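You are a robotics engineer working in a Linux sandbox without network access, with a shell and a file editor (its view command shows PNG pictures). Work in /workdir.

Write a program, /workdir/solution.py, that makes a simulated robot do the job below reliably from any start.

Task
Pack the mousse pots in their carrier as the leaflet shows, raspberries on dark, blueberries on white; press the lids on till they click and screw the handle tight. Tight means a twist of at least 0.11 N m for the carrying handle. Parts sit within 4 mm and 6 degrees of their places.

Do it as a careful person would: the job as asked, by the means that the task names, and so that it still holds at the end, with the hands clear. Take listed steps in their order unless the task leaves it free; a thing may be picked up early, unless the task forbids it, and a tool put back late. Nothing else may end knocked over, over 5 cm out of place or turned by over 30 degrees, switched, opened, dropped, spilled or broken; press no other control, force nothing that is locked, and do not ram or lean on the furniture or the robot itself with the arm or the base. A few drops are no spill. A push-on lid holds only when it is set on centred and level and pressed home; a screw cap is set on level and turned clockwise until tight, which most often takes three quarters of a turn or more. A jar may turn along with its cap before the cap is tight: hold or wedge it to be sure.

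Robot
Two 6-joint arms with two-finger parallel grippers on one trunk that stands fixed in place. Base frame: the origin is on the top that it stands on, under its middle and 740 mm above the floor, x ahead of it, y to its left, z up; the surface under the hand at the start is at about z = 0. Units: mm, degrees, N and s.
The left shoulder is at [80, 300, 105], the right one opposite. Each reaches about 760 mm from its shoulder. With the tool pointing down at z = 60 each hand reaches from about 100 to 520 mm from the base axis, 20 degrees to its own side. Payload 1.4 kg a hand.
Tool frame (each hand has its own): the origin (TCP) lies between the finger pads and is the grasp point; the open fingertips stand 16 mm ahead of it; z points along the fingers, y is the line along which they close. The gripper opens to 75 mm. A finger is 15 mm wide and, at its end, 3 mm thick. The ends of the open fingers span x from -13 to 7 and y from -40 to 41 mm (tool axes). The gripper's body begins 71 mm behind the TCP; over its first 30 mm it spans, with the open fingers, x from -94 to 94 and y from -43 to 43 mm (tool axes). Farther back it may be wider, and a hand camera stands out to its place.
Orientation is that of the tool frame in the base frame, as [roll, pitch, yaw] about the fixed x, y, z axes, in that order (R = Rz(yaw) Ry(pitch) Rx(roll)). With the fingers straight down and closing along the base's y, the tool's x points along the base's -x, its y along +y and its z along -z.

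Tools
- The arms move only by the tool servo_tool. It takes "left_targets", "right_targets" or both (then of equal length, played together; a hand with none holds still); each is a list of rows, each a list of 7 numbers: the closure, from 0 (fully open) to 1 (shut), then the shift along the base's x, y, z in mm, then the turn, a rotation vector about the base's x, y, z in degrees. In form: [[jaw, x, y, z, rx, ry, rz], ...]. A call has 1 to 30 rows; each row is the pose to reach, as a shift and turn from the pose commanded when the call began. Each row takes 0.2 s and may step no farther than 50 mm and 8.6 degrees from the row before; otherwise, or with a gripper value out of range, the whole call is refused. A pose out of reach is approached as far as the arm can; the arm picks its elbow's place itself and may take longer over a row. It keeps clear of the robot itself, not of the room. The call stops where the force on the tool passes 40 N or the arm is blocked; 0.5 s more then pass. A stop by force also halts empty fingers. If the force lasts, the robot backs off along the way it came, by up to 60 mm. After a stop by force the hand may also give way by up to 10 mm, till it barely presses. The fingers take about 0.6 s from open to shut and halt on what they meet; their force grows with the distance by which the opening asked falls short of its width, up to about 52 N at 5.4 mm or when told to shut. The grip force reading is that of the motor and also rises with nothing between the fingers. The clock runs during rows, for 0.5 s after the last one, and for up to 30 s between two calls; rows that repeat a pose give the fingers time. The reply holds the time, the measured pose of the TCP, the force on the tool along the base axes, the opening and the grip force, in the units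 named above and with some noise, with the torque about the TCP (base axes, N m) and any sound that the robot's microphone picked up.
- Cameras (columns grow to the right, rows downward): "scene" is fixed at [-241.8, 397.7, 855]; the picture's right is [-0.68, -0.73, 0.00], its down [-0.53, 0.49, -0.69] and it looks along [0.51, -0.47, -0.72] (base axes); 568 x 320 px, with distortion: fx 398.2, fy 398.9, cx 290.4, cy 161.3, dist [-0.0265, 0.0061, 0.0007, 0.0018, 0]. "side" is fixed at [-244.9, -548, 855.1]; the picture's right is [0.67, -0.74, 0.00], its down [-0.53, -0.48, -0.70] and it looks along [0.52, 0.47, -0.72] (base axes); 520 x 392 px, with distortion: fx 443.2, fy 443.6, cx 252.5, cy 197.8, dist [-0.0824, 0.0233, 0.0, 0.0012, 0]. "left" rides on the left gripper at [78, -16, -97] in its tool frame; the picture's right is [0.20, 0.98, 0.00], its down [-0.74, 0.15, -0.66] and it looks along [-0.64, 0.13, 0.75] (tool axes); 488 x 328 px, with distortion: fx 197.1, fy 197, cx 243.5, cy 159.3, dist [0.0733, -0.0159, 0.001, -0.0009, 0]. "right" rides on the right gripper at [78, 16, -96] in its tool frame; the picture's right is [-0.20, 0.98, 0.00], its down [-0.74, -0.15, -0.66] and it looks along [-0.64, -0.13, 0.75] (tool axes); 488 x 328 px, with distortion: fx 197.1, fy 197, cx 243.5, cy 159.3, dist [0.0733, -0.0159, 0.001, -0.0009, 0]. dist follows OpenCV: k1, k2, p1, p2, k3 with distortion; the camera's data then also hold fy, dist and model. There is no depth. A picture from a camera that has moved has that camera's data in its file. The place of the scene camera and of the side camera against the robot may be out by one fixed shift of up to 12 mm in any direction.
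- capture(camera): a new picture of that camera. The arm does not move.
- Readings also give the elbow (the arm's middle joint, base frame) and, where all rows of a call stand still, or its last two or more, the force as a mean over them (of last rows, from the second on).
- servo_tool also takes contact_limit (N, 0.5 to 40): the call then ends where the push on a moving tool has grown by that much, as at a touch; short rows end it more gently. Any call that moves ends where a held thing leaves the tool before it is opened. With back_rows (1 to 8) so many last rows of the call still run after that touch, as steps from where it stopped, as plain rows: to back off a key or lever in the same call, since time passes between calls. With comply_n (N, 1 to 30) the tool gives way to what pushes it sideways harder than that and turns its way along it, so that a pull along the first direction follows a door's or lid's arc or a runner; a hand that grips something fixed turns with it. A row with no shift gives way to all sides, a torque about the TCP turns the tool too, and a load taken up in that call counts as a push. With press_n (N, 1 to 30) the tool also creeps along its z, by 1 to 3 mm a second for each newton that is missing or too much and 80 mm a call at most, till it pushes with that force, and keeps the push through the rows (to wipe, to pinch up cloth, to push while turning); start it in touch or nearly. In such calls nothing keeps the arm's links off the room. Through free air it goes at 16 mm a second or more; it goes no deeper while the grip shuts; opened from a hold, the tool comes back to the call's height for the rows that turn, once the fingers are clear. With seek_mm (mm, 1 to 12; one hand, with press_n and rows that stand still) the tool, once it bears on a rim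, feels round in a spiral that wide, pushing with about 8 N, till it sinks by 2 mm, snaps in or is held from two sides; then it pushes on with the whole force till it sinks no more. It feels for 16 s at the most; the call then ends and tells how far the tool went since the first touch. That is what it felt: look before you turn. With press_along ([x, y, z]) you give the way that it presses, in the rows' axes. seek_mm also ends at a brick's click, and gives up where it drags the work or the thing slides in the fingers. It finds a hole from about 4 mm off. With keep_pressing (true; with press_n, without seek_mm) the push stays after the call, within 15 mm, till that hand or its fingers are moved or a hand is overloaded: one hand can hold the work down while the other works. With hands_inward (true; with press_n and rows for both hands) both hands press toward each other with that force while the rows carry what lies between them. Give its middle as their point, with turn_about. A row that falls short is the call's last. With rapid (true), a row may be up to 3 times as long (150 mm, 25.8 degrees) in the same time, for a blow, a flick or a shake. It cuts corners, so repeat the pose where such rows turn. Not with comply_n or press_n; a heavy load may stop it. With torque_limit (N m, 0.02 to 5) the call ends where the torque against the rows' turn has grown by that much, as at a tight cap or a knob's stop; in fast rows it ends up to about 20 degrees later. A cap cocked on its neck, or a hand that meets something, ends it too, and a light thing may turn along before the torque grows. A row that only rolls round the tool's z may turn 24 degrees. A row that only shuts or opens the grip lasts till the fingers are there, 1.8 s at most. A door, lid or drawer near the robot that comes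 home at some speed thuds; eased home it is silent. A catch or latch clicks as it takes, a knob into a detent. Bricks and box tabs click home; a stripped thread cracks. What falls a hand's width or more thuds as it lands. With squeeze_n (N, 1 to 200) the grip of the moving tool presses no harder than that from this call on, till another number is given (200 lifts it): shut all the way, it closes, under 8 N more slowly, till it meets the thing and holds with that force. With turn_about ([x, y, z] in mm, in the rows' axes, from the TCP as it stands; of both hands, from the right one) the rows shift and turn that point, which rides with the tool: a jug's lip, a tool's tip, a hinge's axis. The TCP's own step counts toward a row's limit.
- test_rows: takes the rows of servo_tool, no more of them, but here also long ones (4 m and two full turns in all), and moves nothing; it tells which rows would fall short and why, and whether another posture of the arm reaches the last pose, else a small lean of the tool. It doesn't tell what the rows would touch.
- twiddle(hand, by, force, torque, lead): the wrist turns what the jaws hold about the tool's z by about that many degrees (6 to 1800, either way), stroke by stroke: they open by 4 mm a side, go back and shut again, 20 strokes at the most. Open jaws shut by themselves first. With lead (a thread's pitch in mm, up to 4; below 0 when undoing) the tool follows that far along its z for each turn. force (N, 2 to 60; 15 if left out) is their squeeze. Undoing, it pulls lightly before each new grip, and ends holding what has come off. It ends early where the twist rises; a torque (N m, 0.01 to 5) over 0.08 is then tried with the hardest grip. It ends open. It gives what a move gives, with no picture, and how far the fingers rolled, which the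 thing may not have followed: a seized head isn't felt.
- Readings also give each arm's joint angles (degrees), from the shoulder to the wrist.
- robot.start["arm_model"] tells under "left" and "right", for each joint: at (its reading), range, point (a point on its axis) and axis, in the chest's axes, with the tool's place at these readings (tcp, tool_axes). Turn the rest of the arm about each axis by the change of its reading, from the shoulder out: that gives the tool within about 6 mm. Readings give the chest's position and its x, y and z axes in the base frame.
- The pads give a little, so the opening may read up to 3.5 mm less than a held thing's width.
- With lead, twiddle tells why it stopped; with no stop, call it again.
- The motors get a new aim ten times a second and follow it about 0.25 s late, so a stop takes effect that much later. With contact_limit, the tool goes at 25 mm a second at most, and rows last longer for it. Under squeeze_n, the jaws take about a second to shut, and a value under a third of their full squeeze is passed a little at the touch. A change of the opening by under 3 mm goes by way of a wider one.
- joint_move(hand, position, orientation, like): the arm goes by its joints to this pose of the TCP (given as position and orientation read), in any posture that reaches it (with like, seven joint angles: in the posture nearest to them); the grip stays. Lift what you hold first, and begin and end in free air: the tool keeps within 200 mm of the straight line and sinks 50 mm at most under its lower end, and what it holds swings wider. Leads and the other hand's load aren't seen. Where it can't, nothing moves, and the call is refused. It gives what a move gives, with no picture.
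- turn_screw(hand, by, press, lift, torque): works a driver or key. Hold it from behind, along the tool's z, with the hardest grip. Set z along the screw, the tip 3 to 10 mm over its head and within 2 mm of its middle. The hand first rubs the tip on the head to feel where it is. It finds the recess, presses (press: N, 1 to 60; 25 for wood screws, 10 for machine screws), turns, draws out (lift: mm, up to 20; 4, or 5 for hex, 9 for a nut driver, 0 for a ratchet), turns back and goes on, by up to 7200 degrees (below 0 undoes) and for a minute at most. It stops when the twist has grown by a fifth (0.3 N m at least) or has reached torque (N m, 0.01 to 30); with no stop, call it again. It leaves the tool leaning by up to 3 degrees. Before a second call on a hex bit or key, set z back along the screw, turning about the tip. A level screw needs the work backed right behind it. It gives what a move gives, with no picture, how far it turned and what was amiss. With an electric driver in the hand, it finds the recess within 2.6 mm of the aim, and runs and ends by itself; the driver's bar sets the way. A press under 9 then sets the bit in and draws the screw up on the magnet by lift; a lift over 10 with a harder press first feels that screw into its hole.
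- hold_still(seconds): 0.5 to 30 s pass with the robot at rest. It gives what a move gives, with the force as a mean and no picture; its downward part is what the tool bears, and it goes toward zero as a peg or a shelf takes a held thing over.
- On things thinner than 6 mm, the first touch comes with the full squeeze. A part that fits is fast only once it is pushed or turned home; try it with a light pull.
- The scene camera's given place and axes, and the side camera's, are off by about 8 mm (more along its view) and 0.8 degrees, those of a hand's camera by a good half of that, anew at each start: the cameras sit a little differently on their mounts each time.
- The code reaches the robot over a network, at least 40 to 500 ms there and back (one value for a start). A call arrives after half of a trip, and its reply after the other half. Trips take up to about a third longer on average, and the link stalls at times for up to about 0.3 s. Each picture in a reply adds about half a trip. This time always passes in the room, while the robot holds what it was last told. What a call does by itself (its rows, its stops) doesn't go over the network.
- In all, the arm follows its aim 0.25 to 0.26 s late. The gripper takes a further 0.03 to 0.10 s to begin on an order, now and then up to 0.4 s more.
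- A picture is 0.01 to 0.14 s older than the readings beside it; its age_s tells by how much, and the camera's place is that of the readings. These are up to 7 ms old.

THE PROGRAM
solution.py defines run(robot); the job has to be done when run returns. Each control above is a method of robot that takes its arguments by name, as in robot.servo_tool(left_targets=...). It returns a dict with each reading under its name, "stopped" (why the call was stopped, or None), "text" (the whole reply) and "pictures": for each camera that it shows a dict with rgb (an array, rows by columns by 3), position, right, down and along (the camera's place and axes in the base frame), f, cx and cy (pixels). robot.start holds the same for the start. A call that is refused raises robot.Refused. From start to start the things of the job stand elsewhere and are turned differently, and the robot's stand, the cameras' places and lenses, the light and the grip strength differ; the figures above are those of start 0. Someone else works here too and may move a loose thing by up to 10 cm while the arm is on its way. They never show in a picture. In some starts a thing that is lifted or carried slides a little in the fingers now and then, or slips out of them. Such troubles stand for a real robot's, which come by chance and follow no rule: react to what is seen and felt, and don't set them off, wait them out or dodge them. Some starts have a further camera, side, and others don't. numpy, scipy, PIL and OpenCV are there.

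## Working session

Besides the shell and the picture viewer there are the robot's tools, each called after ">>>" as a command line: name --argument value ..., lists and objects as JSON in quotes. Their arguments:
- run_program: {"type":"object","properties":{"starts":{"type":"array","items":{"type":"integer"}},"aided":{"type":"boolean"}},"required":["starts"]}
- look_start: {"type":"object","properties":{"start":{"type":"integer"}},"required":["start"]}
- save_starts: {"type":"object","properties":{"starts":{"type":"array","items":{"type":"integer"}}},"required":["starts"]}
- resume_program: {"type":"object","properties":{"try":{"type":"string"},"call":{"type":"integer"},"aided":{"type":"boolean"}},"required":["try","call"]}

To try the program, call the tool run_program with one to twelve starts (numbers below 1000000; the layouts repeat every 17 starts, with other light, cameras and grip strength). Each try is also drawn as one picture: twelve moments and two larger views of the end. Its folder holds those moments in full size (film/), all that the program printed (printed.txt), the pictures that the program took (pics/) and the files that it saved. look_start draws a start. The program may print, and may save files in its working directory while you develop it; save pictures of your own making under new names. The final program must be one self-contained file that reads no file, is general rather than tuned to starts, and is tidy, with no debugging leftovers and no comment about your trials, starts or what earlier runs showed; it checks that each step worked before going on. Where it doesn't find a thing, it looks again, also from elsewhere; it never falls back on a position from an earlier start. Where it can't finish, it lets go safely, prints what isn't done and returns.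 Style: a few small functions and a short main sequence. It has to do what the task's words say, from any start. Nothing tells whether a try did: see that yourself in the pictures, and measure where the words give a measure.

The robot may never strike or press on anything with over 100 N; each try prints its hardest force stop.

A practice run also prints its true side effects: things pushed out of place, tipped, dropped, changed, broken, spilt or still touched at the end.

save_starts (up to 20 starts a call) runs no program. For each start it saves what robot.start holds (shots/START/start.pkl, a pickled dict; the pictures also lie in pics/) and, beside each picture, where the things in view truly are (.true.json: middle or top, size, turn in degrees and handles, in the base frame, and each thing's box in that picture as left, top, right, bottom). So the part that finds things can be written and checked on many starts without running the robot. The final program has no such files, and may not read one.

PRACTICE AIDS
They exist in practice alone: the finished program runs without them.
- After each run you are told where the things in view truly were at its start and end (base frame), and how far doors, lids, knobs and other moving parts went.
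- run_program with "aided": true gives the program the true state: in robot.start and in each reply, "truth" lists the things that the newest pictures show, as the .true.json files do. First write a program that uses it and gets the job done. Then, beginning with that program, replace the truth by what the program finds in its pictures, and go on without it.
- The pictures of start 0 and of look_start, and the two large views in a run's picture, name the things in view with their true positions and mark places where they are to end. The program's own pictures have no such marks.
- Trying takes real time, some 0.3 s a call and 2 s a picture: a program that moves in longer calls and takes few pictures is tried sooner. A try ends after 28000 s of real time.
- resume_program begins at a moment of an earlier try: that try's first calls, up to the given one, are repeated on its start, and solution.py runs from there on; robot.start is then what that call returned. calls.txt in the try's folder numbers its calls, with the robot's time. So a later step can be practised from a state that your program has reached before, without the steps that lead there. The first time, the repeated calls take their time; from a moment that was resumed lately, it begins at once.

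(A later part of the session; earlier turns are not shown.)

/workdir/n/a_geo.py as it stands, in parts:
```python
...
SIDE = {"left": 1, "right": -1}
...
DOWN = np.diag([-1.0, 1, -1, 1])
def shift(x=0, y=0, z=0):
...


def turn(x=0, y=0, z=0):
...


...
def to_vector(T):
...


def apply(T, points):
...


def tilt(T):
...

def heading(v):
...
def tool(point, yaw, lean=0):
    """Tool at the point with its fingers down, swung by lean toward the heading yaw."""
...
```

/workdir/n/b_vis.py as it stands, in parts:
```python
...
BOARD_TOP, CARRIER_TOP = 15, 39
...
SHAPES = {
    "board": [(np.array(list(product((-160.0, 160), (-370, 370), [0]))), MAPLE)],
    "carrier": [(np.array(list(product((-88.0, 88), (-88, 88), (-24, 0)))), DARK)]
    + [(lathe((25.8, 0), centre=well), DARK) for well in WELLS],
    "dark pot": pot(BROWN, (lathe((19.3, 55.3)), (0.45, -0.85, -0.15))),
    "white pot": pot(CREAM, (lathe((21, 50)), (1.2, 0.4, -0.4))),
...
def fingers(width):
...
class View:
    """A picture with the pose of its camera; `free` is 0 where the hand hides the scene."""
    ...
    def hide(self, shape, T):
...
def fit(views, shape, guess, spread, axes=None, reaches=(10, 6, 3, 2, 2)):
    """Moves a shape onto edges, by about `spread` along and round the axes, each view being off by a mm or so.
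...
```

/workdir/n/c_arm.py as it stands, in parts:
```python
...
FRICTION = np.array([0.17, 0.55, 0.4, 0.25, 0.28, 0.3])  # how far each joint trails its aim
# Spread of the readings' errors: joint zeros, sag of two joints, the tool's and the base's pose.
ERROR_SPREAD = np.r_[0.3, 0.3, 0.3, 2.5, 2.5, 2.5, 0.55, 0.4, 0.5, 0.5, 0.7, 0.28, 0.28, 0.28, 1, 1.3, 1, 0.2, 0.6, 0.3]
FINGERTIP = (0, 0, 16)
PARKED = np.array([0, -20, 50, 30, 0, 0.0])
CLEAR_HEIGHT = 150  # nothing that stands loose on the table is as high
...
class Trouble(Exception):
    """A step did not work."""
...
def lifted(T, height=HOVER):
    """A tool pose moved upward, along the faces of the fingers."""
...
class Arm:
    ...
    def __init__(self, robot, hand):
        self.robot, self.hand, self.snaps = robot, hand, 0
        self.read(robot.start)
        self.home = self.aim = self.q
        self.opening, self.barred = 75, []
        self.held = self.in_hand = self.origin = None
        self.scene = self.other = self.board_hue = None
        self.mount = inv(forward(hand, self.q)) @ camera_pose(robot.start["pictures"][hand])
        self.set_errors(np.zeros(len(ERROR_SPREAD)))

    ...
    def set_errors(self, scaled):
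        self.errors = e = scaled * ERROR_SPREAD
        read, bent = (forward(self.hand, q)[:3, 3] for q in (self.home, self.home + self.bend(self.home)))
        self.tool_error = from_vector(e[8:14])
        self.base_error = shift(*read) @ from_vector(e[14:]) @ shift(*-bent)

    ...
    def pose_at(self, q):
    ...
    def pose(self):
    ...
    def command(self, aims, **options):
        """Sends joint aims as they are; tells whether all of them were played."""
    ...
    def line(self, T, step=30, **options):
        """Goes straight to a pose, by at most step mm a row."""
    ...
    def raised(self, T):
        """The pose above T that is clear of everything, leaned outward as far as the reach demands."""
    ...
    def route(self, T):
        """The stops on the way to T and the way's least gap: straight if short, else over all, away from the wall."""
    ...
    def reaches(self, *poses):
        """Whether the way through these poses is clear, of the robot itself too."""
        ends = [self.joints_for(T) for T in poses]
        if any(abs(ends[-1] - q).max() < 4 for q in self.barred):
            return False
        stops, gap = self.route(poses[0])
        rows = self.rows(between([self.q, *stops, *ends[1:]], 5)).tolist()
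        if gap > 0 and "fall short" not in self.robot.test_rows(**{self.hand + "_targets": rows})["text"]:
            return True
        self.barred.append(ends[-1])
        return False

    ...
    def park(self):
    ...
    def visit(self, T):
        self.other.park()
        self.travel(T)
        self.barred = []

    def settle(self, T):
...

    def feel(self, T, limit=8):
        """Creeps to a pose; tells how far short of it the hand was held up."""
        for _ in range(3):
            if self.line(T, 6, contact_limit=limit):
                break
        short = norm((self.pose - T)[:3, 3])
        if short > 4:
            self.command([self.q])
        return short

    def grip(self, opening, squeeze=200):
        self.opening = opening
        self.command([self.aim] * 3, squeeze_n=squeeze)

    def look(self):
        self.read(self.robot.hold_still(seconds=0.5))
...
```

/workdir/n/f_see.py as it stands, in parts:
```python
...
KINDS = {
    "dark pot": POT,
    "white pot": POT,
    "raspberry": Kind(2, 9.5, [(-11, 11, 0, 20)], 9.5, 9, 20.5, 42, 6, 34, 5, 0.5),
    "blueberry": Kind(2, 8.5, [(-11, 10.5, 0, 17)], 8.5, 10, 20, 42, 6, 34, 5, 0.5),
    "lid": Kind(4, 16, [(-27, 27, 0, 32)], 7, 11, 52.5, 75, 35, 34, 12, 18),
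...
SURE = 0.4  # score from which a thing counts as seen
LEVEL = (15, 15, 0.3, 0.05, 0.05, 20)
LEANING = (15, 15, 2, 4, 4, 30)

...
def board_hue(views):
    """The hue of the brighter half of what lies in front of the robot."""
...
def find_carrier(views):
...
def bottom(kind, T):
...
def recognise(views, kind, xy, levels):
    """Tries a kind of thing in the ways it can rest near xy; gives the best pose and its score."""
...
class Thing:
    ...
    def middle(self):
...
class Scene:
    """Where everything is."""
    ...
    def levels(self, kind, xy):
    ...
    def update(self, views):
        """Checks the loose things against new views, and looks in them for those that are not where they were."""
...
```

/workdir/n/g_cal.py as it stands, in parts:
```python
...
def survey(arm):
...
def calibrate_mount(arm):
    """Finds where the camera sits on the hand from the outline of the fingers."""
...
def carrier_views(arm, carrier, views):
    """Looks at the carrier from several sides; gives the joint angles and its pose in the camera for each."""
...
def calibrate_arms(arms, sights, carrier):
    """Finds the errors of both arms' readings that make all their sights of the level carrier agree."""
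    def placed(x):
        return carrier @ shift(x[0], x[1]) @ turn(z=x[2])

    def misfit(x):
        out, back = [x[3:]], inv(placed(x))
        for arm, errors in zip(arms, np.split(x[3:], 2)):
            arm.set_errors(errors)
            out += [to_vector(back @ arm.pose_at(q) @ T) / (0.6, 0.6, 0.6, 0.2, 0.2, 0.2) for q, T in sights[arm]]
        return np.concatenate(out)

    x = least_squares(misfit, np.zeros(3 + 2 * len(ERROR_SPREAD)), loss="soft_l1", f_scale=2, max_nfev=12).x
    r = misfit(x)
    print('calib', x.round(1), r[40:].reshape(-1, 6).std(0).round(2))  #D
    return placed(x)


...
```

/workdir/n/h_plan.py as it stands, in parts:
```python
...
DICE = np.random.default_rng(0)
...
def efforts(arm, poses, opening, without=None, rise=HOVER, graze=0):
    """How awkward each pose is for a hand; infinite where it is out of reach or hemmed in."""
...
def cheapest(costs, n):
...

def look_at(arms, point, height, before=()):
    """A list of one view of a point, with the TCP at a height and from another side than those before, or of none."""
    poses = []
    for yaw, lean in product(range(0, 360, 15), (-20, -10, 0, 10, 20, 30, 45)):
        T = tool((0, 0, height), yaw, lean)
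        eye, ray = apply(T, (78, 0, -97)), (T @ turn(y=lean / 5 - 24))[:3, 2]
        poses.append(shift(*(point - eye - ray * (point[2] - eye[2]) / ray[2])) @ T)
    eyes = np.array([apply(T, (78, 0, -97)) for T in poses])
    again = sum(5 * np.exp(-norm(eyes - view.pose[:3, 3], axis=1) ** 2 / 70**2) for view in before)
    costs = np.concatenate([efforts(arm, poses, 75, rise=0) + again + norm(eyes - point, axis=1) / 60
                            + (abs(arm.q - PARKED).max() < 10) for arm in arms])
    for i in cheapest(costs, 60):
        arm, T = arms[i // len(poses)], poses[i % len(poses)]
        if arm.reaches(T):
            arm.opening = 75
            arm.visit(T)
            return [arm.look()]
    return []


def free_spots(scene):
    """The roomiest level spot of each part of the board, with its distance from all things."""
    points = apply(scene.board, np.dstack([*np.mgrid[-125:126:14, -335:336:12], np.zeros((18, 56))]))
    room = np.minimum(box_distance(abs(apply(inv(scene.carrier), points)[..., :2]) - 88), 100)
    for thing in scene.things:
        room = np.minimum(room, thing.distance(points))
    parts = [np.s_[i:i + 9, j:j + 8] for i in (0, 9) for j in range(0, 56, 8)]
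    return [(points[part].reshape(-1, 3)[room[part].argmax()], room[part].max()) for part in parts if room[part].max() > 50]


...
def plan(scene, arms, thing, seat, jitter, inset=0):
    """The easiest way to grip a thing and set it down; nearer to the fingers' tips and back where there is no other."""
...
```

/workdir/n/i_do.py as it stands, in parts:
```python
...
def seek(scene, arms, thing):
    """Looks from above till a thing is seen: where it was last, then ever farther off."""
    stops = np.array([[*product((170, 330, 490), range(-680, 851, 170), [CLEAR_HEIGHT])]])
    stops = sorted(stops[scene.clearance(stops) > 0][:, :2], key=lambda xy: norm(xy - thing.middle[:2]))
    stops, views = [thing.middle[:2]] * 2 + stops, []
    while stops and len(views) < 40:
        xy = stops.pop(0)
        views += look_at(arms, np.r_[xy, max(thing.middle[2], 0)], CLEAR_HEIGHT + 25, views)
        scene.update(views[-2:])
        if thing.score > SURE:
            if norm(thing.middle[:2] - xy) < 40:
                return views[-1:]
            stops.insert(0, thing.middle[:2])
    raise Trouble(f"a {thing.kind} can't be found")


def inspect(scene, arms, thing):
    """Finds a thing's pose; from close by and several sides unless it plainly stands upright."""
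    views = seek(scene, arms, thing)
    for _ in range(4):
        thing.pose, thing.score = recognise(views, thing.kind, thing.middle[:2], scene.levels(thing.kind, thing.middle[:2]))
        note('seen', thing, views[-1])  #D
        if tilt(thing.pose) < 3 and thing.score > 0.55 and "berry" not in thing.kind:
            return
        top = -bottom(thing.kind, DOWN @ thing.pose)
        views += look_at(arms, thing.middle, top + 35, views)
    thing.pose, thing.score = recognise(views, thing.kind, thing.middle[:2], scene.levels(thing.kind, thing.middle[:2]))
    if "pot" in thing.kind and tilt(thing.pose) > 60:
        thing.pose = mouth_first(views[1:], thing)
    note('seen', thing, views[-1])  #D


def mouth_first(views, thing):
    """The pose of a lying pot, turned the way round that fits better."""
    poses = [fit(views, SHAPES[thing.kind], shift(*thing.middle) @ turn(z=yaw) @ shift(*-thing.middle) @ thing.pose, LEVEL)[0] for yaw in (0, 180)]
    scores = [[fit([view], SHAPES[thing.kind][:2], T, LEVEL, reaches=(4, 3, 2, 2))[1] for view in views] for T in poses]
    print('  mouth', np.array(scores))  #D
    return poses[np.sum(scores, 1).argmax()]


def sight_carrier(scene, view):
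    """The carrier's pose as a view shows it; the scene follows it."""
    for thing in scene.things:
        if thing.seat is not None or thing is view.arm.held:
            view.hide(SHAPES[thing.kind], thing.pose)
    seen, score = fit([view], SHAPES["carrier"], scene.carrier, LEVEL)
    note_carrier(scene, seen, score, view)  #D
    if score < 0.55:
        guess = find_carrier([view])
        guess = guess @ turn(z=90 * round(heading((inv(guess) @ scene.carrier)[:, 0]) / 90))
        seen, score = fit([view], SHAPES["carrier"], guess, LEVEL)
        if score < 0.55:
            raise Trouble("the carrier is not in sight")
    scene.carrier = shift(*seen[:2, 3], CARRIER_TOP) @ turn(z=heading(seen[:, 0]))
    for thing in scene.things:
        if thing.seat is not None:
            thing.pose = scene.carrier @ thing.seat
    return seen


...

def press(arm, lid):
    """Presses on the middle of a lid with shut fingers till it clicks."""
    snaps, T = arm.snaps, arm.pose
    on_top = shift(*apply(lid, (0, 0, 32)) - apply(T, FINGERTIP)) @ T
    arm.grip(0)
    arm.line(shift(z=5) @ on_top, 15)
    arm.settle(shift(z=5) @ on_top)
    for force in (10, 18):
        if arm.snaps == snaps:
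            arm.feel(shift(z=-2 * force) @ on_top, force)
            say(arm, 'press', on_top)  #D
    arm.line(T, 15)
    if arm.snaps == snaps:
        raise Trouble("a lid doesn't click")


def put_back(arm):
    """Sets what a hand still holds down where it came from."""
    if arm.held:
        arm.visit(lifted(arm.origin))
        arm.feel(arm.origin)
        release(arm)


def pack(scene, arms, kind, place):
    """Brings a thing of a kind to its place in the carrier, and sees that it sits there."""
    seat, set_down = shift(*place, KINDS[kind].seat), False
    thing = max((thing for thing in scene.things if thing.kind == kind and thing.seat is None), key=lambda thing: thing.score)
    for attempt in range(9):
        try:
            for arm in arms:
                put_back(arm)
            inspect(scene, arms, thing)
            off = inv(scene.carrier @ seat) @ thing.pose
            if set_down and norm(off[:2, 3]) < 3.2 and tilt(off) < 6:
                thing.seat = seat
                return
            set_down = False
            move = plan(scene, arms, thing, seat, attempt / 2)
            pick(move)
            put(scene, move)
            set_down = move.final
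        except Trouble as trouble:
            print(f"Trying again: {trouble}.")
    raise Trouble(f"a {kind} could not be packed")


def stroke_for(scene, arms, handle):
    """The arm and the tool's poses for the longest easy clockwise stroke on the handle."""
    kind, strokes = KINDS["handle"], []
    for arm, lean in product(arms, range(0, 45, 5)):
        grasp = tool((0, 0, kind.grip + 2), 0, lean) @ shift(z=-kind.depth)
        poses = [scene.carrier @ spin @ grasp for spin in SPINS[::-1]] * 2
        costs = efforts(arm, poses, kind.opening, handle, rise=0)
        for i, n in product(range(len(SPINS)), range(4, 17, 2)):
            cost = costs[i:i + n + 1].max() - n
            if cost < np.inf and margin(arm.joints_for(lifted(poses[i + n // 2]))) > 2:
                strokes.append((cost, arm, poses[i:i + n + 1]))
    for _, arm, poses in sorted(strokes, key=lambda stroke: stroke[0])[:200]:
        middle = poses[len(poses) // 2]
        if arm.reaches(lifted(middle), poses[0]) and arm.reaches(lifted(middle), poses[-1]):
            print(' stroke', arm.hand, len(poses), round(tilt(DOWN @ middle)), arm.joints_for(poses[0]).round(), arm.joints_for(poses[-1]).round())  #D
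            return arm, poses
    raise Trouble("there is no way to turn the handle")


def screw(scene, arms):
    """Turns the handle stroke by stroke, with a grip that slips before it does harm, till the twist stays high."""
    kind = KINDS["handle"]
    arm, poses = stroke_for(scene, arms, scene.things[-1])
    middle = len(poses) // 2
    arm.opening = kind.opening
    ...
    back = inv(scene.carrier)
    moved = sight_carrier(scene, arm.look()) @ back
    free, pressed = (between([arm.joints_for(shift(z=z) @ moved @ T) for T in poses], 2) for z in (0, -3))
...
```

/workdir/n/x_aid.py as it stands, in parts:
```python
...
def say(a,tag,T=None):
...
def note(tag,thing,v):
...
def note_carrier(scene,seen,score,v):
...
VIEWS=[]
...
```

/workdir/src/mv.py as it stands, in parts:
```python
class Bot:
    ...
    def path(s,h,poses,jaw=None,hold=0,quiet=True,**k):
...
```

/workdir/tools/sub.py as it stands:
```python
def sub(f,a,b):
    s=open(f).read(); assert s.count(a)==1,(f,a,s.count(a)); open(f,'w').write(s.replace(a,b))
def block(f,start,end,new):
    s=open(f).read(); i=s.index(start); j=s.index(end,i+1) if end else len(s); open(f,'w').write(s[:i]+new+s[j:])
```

View /workdir/v/a.png

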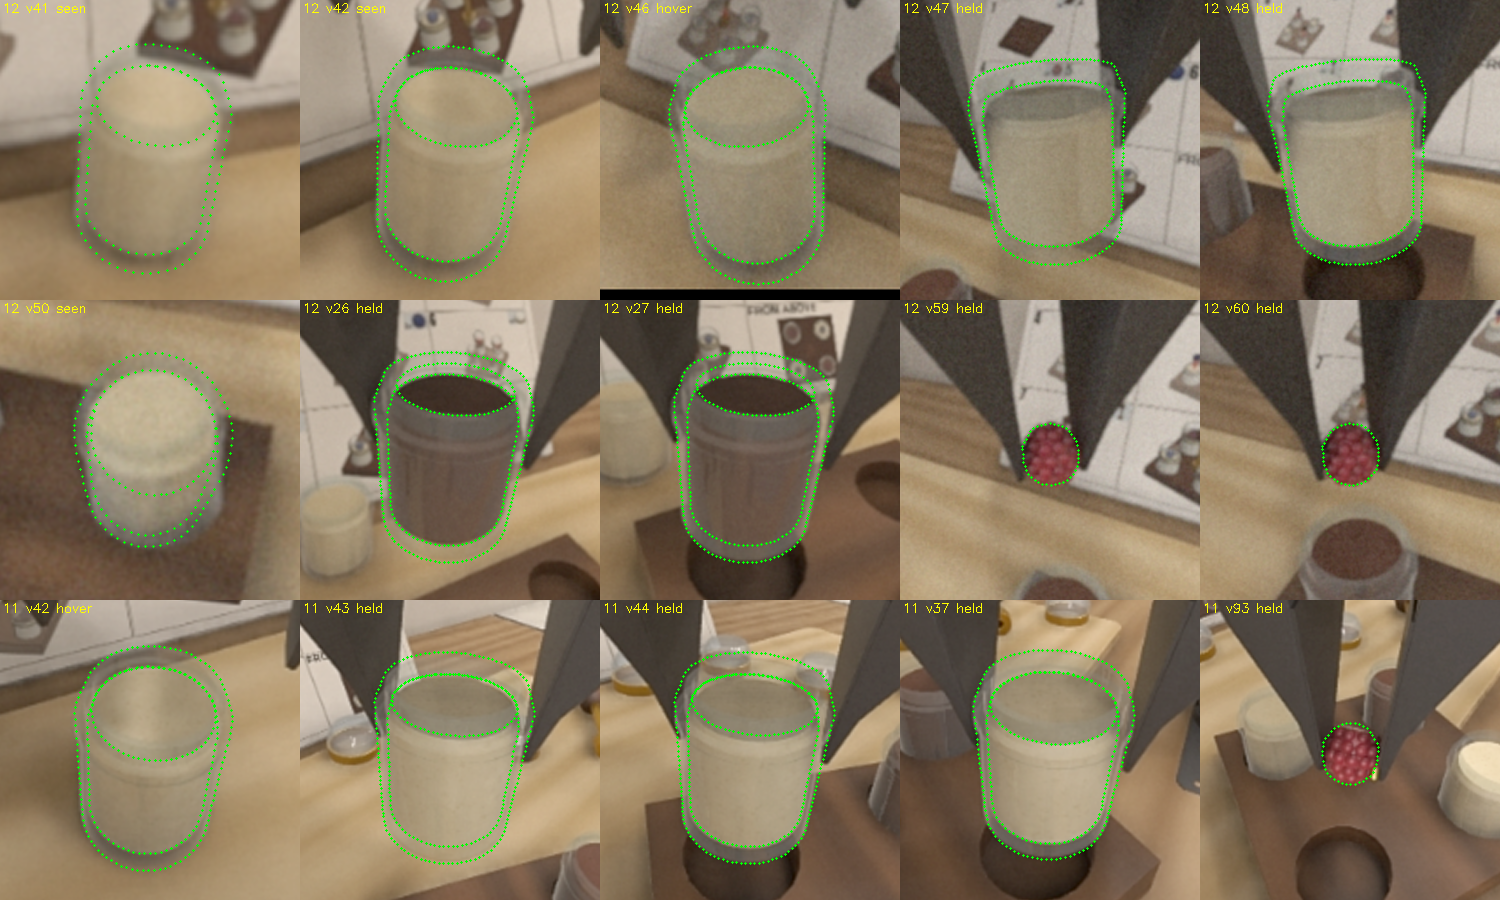

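```bash
cd /workdir && export OMP_NUM_THREADS=1 OPENBLAS_NUM_THREADS=1 && python3 - <<'E'
import sys; sys.path[:0]=['tools']
from sub import *
f='n/c_arm.py'
block(f,"# Spread of the readings' errors","FINGERTIP",'''# The readings' errors, their mean and spread: joint zeros, sag of two joints, the tool's and the base's pose.
ERROR_MEAN = {hand: np.r_[np.zeros(6), 0.45, 0.25, -0.1, -0.27 * side, 0, 0.18 * side, -0.3, 0, -0.7, 0, 0, 0, -0.7, 0]
              for hand, side in SIDE.items()}
ERROR_SPREAD = np.r_[0.3, 0.3, 0.4, 2.5, 2.5, 2.5, 0.3, 0.4, 0.4, 0.3, 0.5, 0.2, 0.2, 0.2, 1, 1.3, 1, 0.2, 0.4, 0.3]
''')
sub(f,"e = scaled * ERROR_SPREAD","e = ERROR_MEAN[self.hand] + scaled * ERROR_SPREAD")
sub(f,"        stops, gap = self.route(poses[0])\n","        self.other.park()\n        stops, gap = self.route(poses[0])\n")
block(f,"    def feel(","    def grip(",'''    def feel(self, T, limit=8):
        """Creeps to a pose, or till something holds the hand up."""
        for _ in range(3):
            if self.line(T, 6, contact_limit=limit):
                break
        if norm((self.pose - T)[:3, 3]) > 6:
            self.command([self.q])

    def approach(self, entry, T):
        self.line(entry, 15)
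        self.settle(entry)
        say(self, 'entry', entry)  #D
        self.feel(T)

''')
f='n/g_cal.py'
block(f,"    x = least_squares(",None,'''    x = least_squares(misfit, np.zeros(3 + 2 * len(ERROR_SPREAD)), method="lm", ftol=1e-3).x
    r = misfit(x)  #D
    print('calib', x.round(1), r[40:].reshape(-1, 6).std(0).round(2))  #D
    if min(map(len, sights.values())) < 4 or abs(misfit(x)).max() > 5:
        raise Trouble("the views of the carrier don't agree")
    return placed(x)


def get_bearings(arms):
    """Looks over the table with both hands, calibrates them on the carrier, and gives the scene."""
    views = []
    for arm in arms:
        arm.set_errors(0)
        arm.line(arm.raised(arm.pose), 15)
        calibrate_mount(arm)
    for arm in arms:
        views += survey(arm)
        arm.board_hue = board_hue([view for view in views if view.arm is arm])
    carrier = find_carrier(views)
    carrier = calibrate_arms(arms, {arm: carrier_views(arm, carrier, views) for arm in arms[::-1]}, carrier)
    for view in views:
        view.pose = view.arm.pose_at(view.q) @ view.arm.mount
    scene = arms[0].scene = arms[1].scene = Scene(views, carrier)
    return scene


''')
sub('n/c_arm.py',"self.set_errors(np.zeros(len(ERROR_SPREAD)))","self.set_errors(0)")
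f='n/h_plan.py'
block(f,"def look_at(","def free_spots",'''def look_at(arms, point, height, before=()):
    """A list of one view of a point, with the TCP at a height and from another side than those before, or of none."""
    poses, costs = [], []
    for yaw, lean, aside in product(range(0, 360, 15), (-20, -10, 0, 10, 20, 30, 45), (0, 1)):
        T = tool((0, 0, height), yaw, lean)
        eye, ray = apply(T, (78, 0, -97)), (T @ turn(y=lean / 8 - 22 + 7 * aside))[:3, 2]
        sight = ray * (point[2] - eye[2]) / ray[2]
        poses.append(shift(*(point - sight - eye)) @ T)
        again = sum(5 * np.exp(-(norm(point - sight - view.pose[:3, 3]) / 70) ** 2) for view in before)
        costs.append(again + norm(sight) / 60 + aside)
    costs = np.concatenate([efforts(arm, poses, 75, rise=0) + costs + (abs(arm.q - PARKED).max() < 10) for arm in arms])
    for i in cheapest(costs, 100):
        arm, T = arms[i // len(poses)], poses[i % len(poses)]
        if arm.reaches(T):
            arm.opening = 75
            arm.visit(T)
            return [arm.look()]
    return []


''')
f='n/i_do.py'
sub(f,'''        views += look_at(arms, np.r_[xy, max(thing.middle[2], 0)], CLEAR_HEIGHT + 25, views)
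        scene.update(views[-2:])
        if thing.score > SURE:
            if norm(thing.middle[:2] - xy) < 40:
                return views[-1:]
''','''        new = look_at(arms, np.r_[xy, max(thing.middle[2], 0)], CLEAR_HEIGHT + 25, views)
        views += new
        scene.update(views[-2:])
        if new and thing.score > SURE:
            if norm(thing.middle[:2] - xy) < 40:
                return new
''')
block(f,"def inspect(","def mouth_first(",'''def close_view(arms, thing, before):
    top = -bottom(thing.kind, DOWN @ thing.pose)
    return look_at(arms, thing.middle, top + 35, before)


def inspect(scene, arms, thing):
    """Finds a thing's pose; from close by and several sides unless it plainly stands upright."""
    views = seek(scene, arms, thing)
    for n in range(5):
        thing.pose, thing.score = recognise(views, thing.kind, thing.middle[:2], scene.levels(thing.kind, thing.middle[:2]))
        note('seen', thing, views[-1])  #D
        if thing.score < SURE - 0.05:
            raise Trouble(f"what looked like a {thing.kind} is none")
        if n == 4 or tilt(thing.pose) < 3 and thing.score > 0.6 - 0.1 * n and "berry" not in thing.kind:
            break
        views += close_view(arms, thing, views)
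    if "pot" in thing.kind and tilt(thing.pose) > 60:
        thing.pose = mouth_first(views[1:], thing)


''')
block(f,"def sight_carrier(","def press(",'''def sight_carrier(scene, views):
    """The carrier's pose as these views show it; the scene follows it."""
    for view, thing in product(views, scene.things):
        if thing.pose[2, 3] > BOARD_TOP + 4:
            view.hide(SHAPES[thing.kind], thing.pose)
    seen, score = fit(views, SHAPES["carrier"], scene.carrier, LEVEL)
    note_carrier(scene, seen, score, view)  #D
    if score < 0.5:
        guess = find_carrier(views)
        guess = guess @ turn(z=90 * round(heading((inv(guess) @ scene.carrier)[:, 0]) / 90))
        seen, score = fit(views, SHAPES["carrier"], guess, LEVEL)
        if score < 0.5:
            raise Trouble("the carrier is not in sight")
    scene.carrier = shift(*seen[:2, 3], CARRIER_TOP) @ turn(z=heading(seen[:, 0]))
    for thing in scene.things:
        if thing.seat is not None:
            thing.pose = scene.carrier @ thing.seat
    return seen


def release(arm, opening):
    """Opens the fingers and draws them away upward."""
    arm.held = None
    arm.grip(min(opening, 75))
    arm.line(lifted(arm.pose), 15)


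def pick(move):
    arm, thing, kind = move.arm, move.thing, KINDS[move.thing.kind]
    arm.opening = move.opening
    arm.visit(lifted(thing.pose @ move.grasp))
    seen, thing.score = fit([arm.look()], SHAPES[thing.kind], thing.pose, UPRIGHT, reaches=(6, 3, 2, 2))
    if thing.score < SURE - 0.1:
        note('gone', thing, VIEWS[-1])  #D
        raise Trouble(f"the {thing.kind} is no longer where it was")
    thing.pose, grasp = seen, seen @ move.grasp
    note('hover', thing, VIEWS[-1])  #D
    arm.approach(lifted(grasp, 30), grasp)
    arm.settle(grasp)
    say(arm, 'round', grasp)  #D
    if norm((arm.pose - grasp)[:3, 3]) < 5:
        arm.grip(0, kind.squeeze)
    say(arm, 'grip', grasp)  #D
    if abs(arm.width - kind.width) > 5:
        release(arm, move.opening)
        raise Trouble(f"the fingers missed the {thing.kind}")
    in_hand = inv(arm.pose) @ seen
    arm.held, arm.origin = thing, arm.pose
    arm.in_hand = shift(y=-apply(in_hand, (0, 0, kind.grip))[1]) @ in_hand
    thing.pose = arm.pose @ arm.in_hand; note('gripped', thing, arm.look())  #D
    arm.line(lifted(arm.pose), 15)


def check_grip(view):
    """Sees how far the held thing has slid down or swung between the fingers."""
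    arm, thing = view.arm, view.arm.held
    axes = shift(*apply(thing.pose, (0, 0, KINDS[thing.kind].grip))) @ turn(z=heading(arm.pose[:, 1]) - 90)
    spread = (0.5, 0.1, 4, 0.3, 0.1 if "berry" in thing.kind else 4, 0.1)
    seen, score = fit([View(view.picture, view.pose)], SHAPES[thing.kind], thing.pose, spread, axes)
    old = thing.pose  #D
    if score > 0.5:
        thing.pose, arm.in_hand = seen, inv(arm.pose) @ seen
    note(f'held {score:.2f} {to_vector(inv(axes) @ seen @ inv(old) @ axes).round(1)}', thing, view)  #D


def insert(scene, move):
    """Eases the held thing into its place in the carrier."""
    arm, kind, seat = move.arm, KINDS[move.thing.kind], inv(scene.carrier) @ move.goal
    arm.visit(arm.raised(move.goal @ inv(arm.in_hand)))
    sight_carrier(scene, [arm.look()])
    snaps = arm.snaps
    for attempt in range(5):
        arm.line(lifted(scene.carrier @ seat @ inv(arm.in_hand)))
        view = arm.look()
        check_grip(view)
        goal = sight_carrier(scene, [view]) @ seat
        target = shift(*DICE.uniform(-0.6, 0.6, 2) * attempt) @ goal @ inv(arm.in_hand)
        arm.approach(shift(z=kind.entry) @ target, shift(z=-kind.push) @ target)
        say(arm, 'down', target)  #D
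        if (arm.pose - target)[2, 3] < 4 or arm.snaps > snaps:
            release(arm, 1.3 * arm.width)
            if move.thing.kind == "lid" and arm.snaps == snaps:
                press(arm, goal)
            return
    raise Trouble(f"the {move.thing.kind} doesn't go into its place")


''')
block(f,"def put_back(","def stroke_for(",'''def set_down(arm, T):
    arm.visit(lifted(T))
    arm.approach(shift(z=8) @ T, shift(z=-1) @ T)
    say(arm, 'set', T)  #D
    release(arm, 1.3 * arm.width)


def put_back(arms):
    for arm in arms:
        if arm.held:
            set_down(arm, arm.origin)


def check_seat(scene, arms, move, seat):
    """Looks whether a thing sits in its place; berries, which nothing guides, from several sides."""
    thing, views = move.thing, [move.arm.look()]
    for _ in range(2 * ("berry" in thing.kind)):
        views += close_view(arms, thing, views)
    thing.pose, thing.score = fit(views, SHAPES[thing.kind], scene.carrier @ seat, UPRIGHT)
    for v in views: note('seat', thing, v)  #D
    off = norm((thing.pose - sight_carrier(scene, views) @ seat)[:2, 3])
    print(f'    off {off:.1f}')  #D
    if thing.score < SURE - 0.1 or off > (3 if "berry" in thing.kind else 6):
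        raise Trouble(f"the {thing.kind} doesn't sit in its place")
    thing.seat, thing.score = seat, 1


def pack(scene, arms, kind, place):
    """Brings a thing of a kind to its place in the carrier, by way of a free spot if it has to be gripped anew."""
    seat = shift(*place, KINDS[kind].seat)
    thing = max((thing for thing in scene.things if thing.kind == kind and thing.seat is None), key=lambda thing: thing.score)
    for attempt in range(9):
        try:
            put_back(arms)
            inspect(scene, arms, thing)
            move = plan(scene, arms, thing, seat, attempt / 2)
            pick(move)
            if move.final:
                insert(scene, move)
                return check_seat(scene, arms, move, seat)
            set_down(move.arm, move.goal @ inv(move.arm.in_hand))
        except Trouble as trouble:
            print(f"Trying again: {trouble}.")
    raise Trouble(f"a {kind} could not be packed")


''')
sub(f,"sight_carrier(scene, arm.look()) @ back","sight_carrier(scene, [arm.look()]) @ back")
sub(f,"    for arm in arms:\n        put_back(arm)\n        arm.park()","    put_back(arms)\n    for arm in arms:\n        arm.park()")
sub('n/f_see.py',"LEANING = ","UPRIGHT = (3, 3, 0.3, 0.05, 0.05, 0.05)\nLEANING = ")
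E
./mk; python3 tools/fake2.py 12 | grep -v '^  ' | cut -c1-170 | tail -4
```

```text
 plan right cost 0.6 lean 25 inset 0 goal [333. -60.  43.] tip 0 n 3 [-5. 26. 74. 55.  2. -4.] [41.  7. 93. 56. -0.  1.]
 stroke right 17 15 [ 41.  20.  74.  82.  15. -79.] [ 41.  21.  74.  84. -14.  81.]
Stopped: the handle doesn't get tight. Not done: tightening the handle.
1083.7999999999993 103
```

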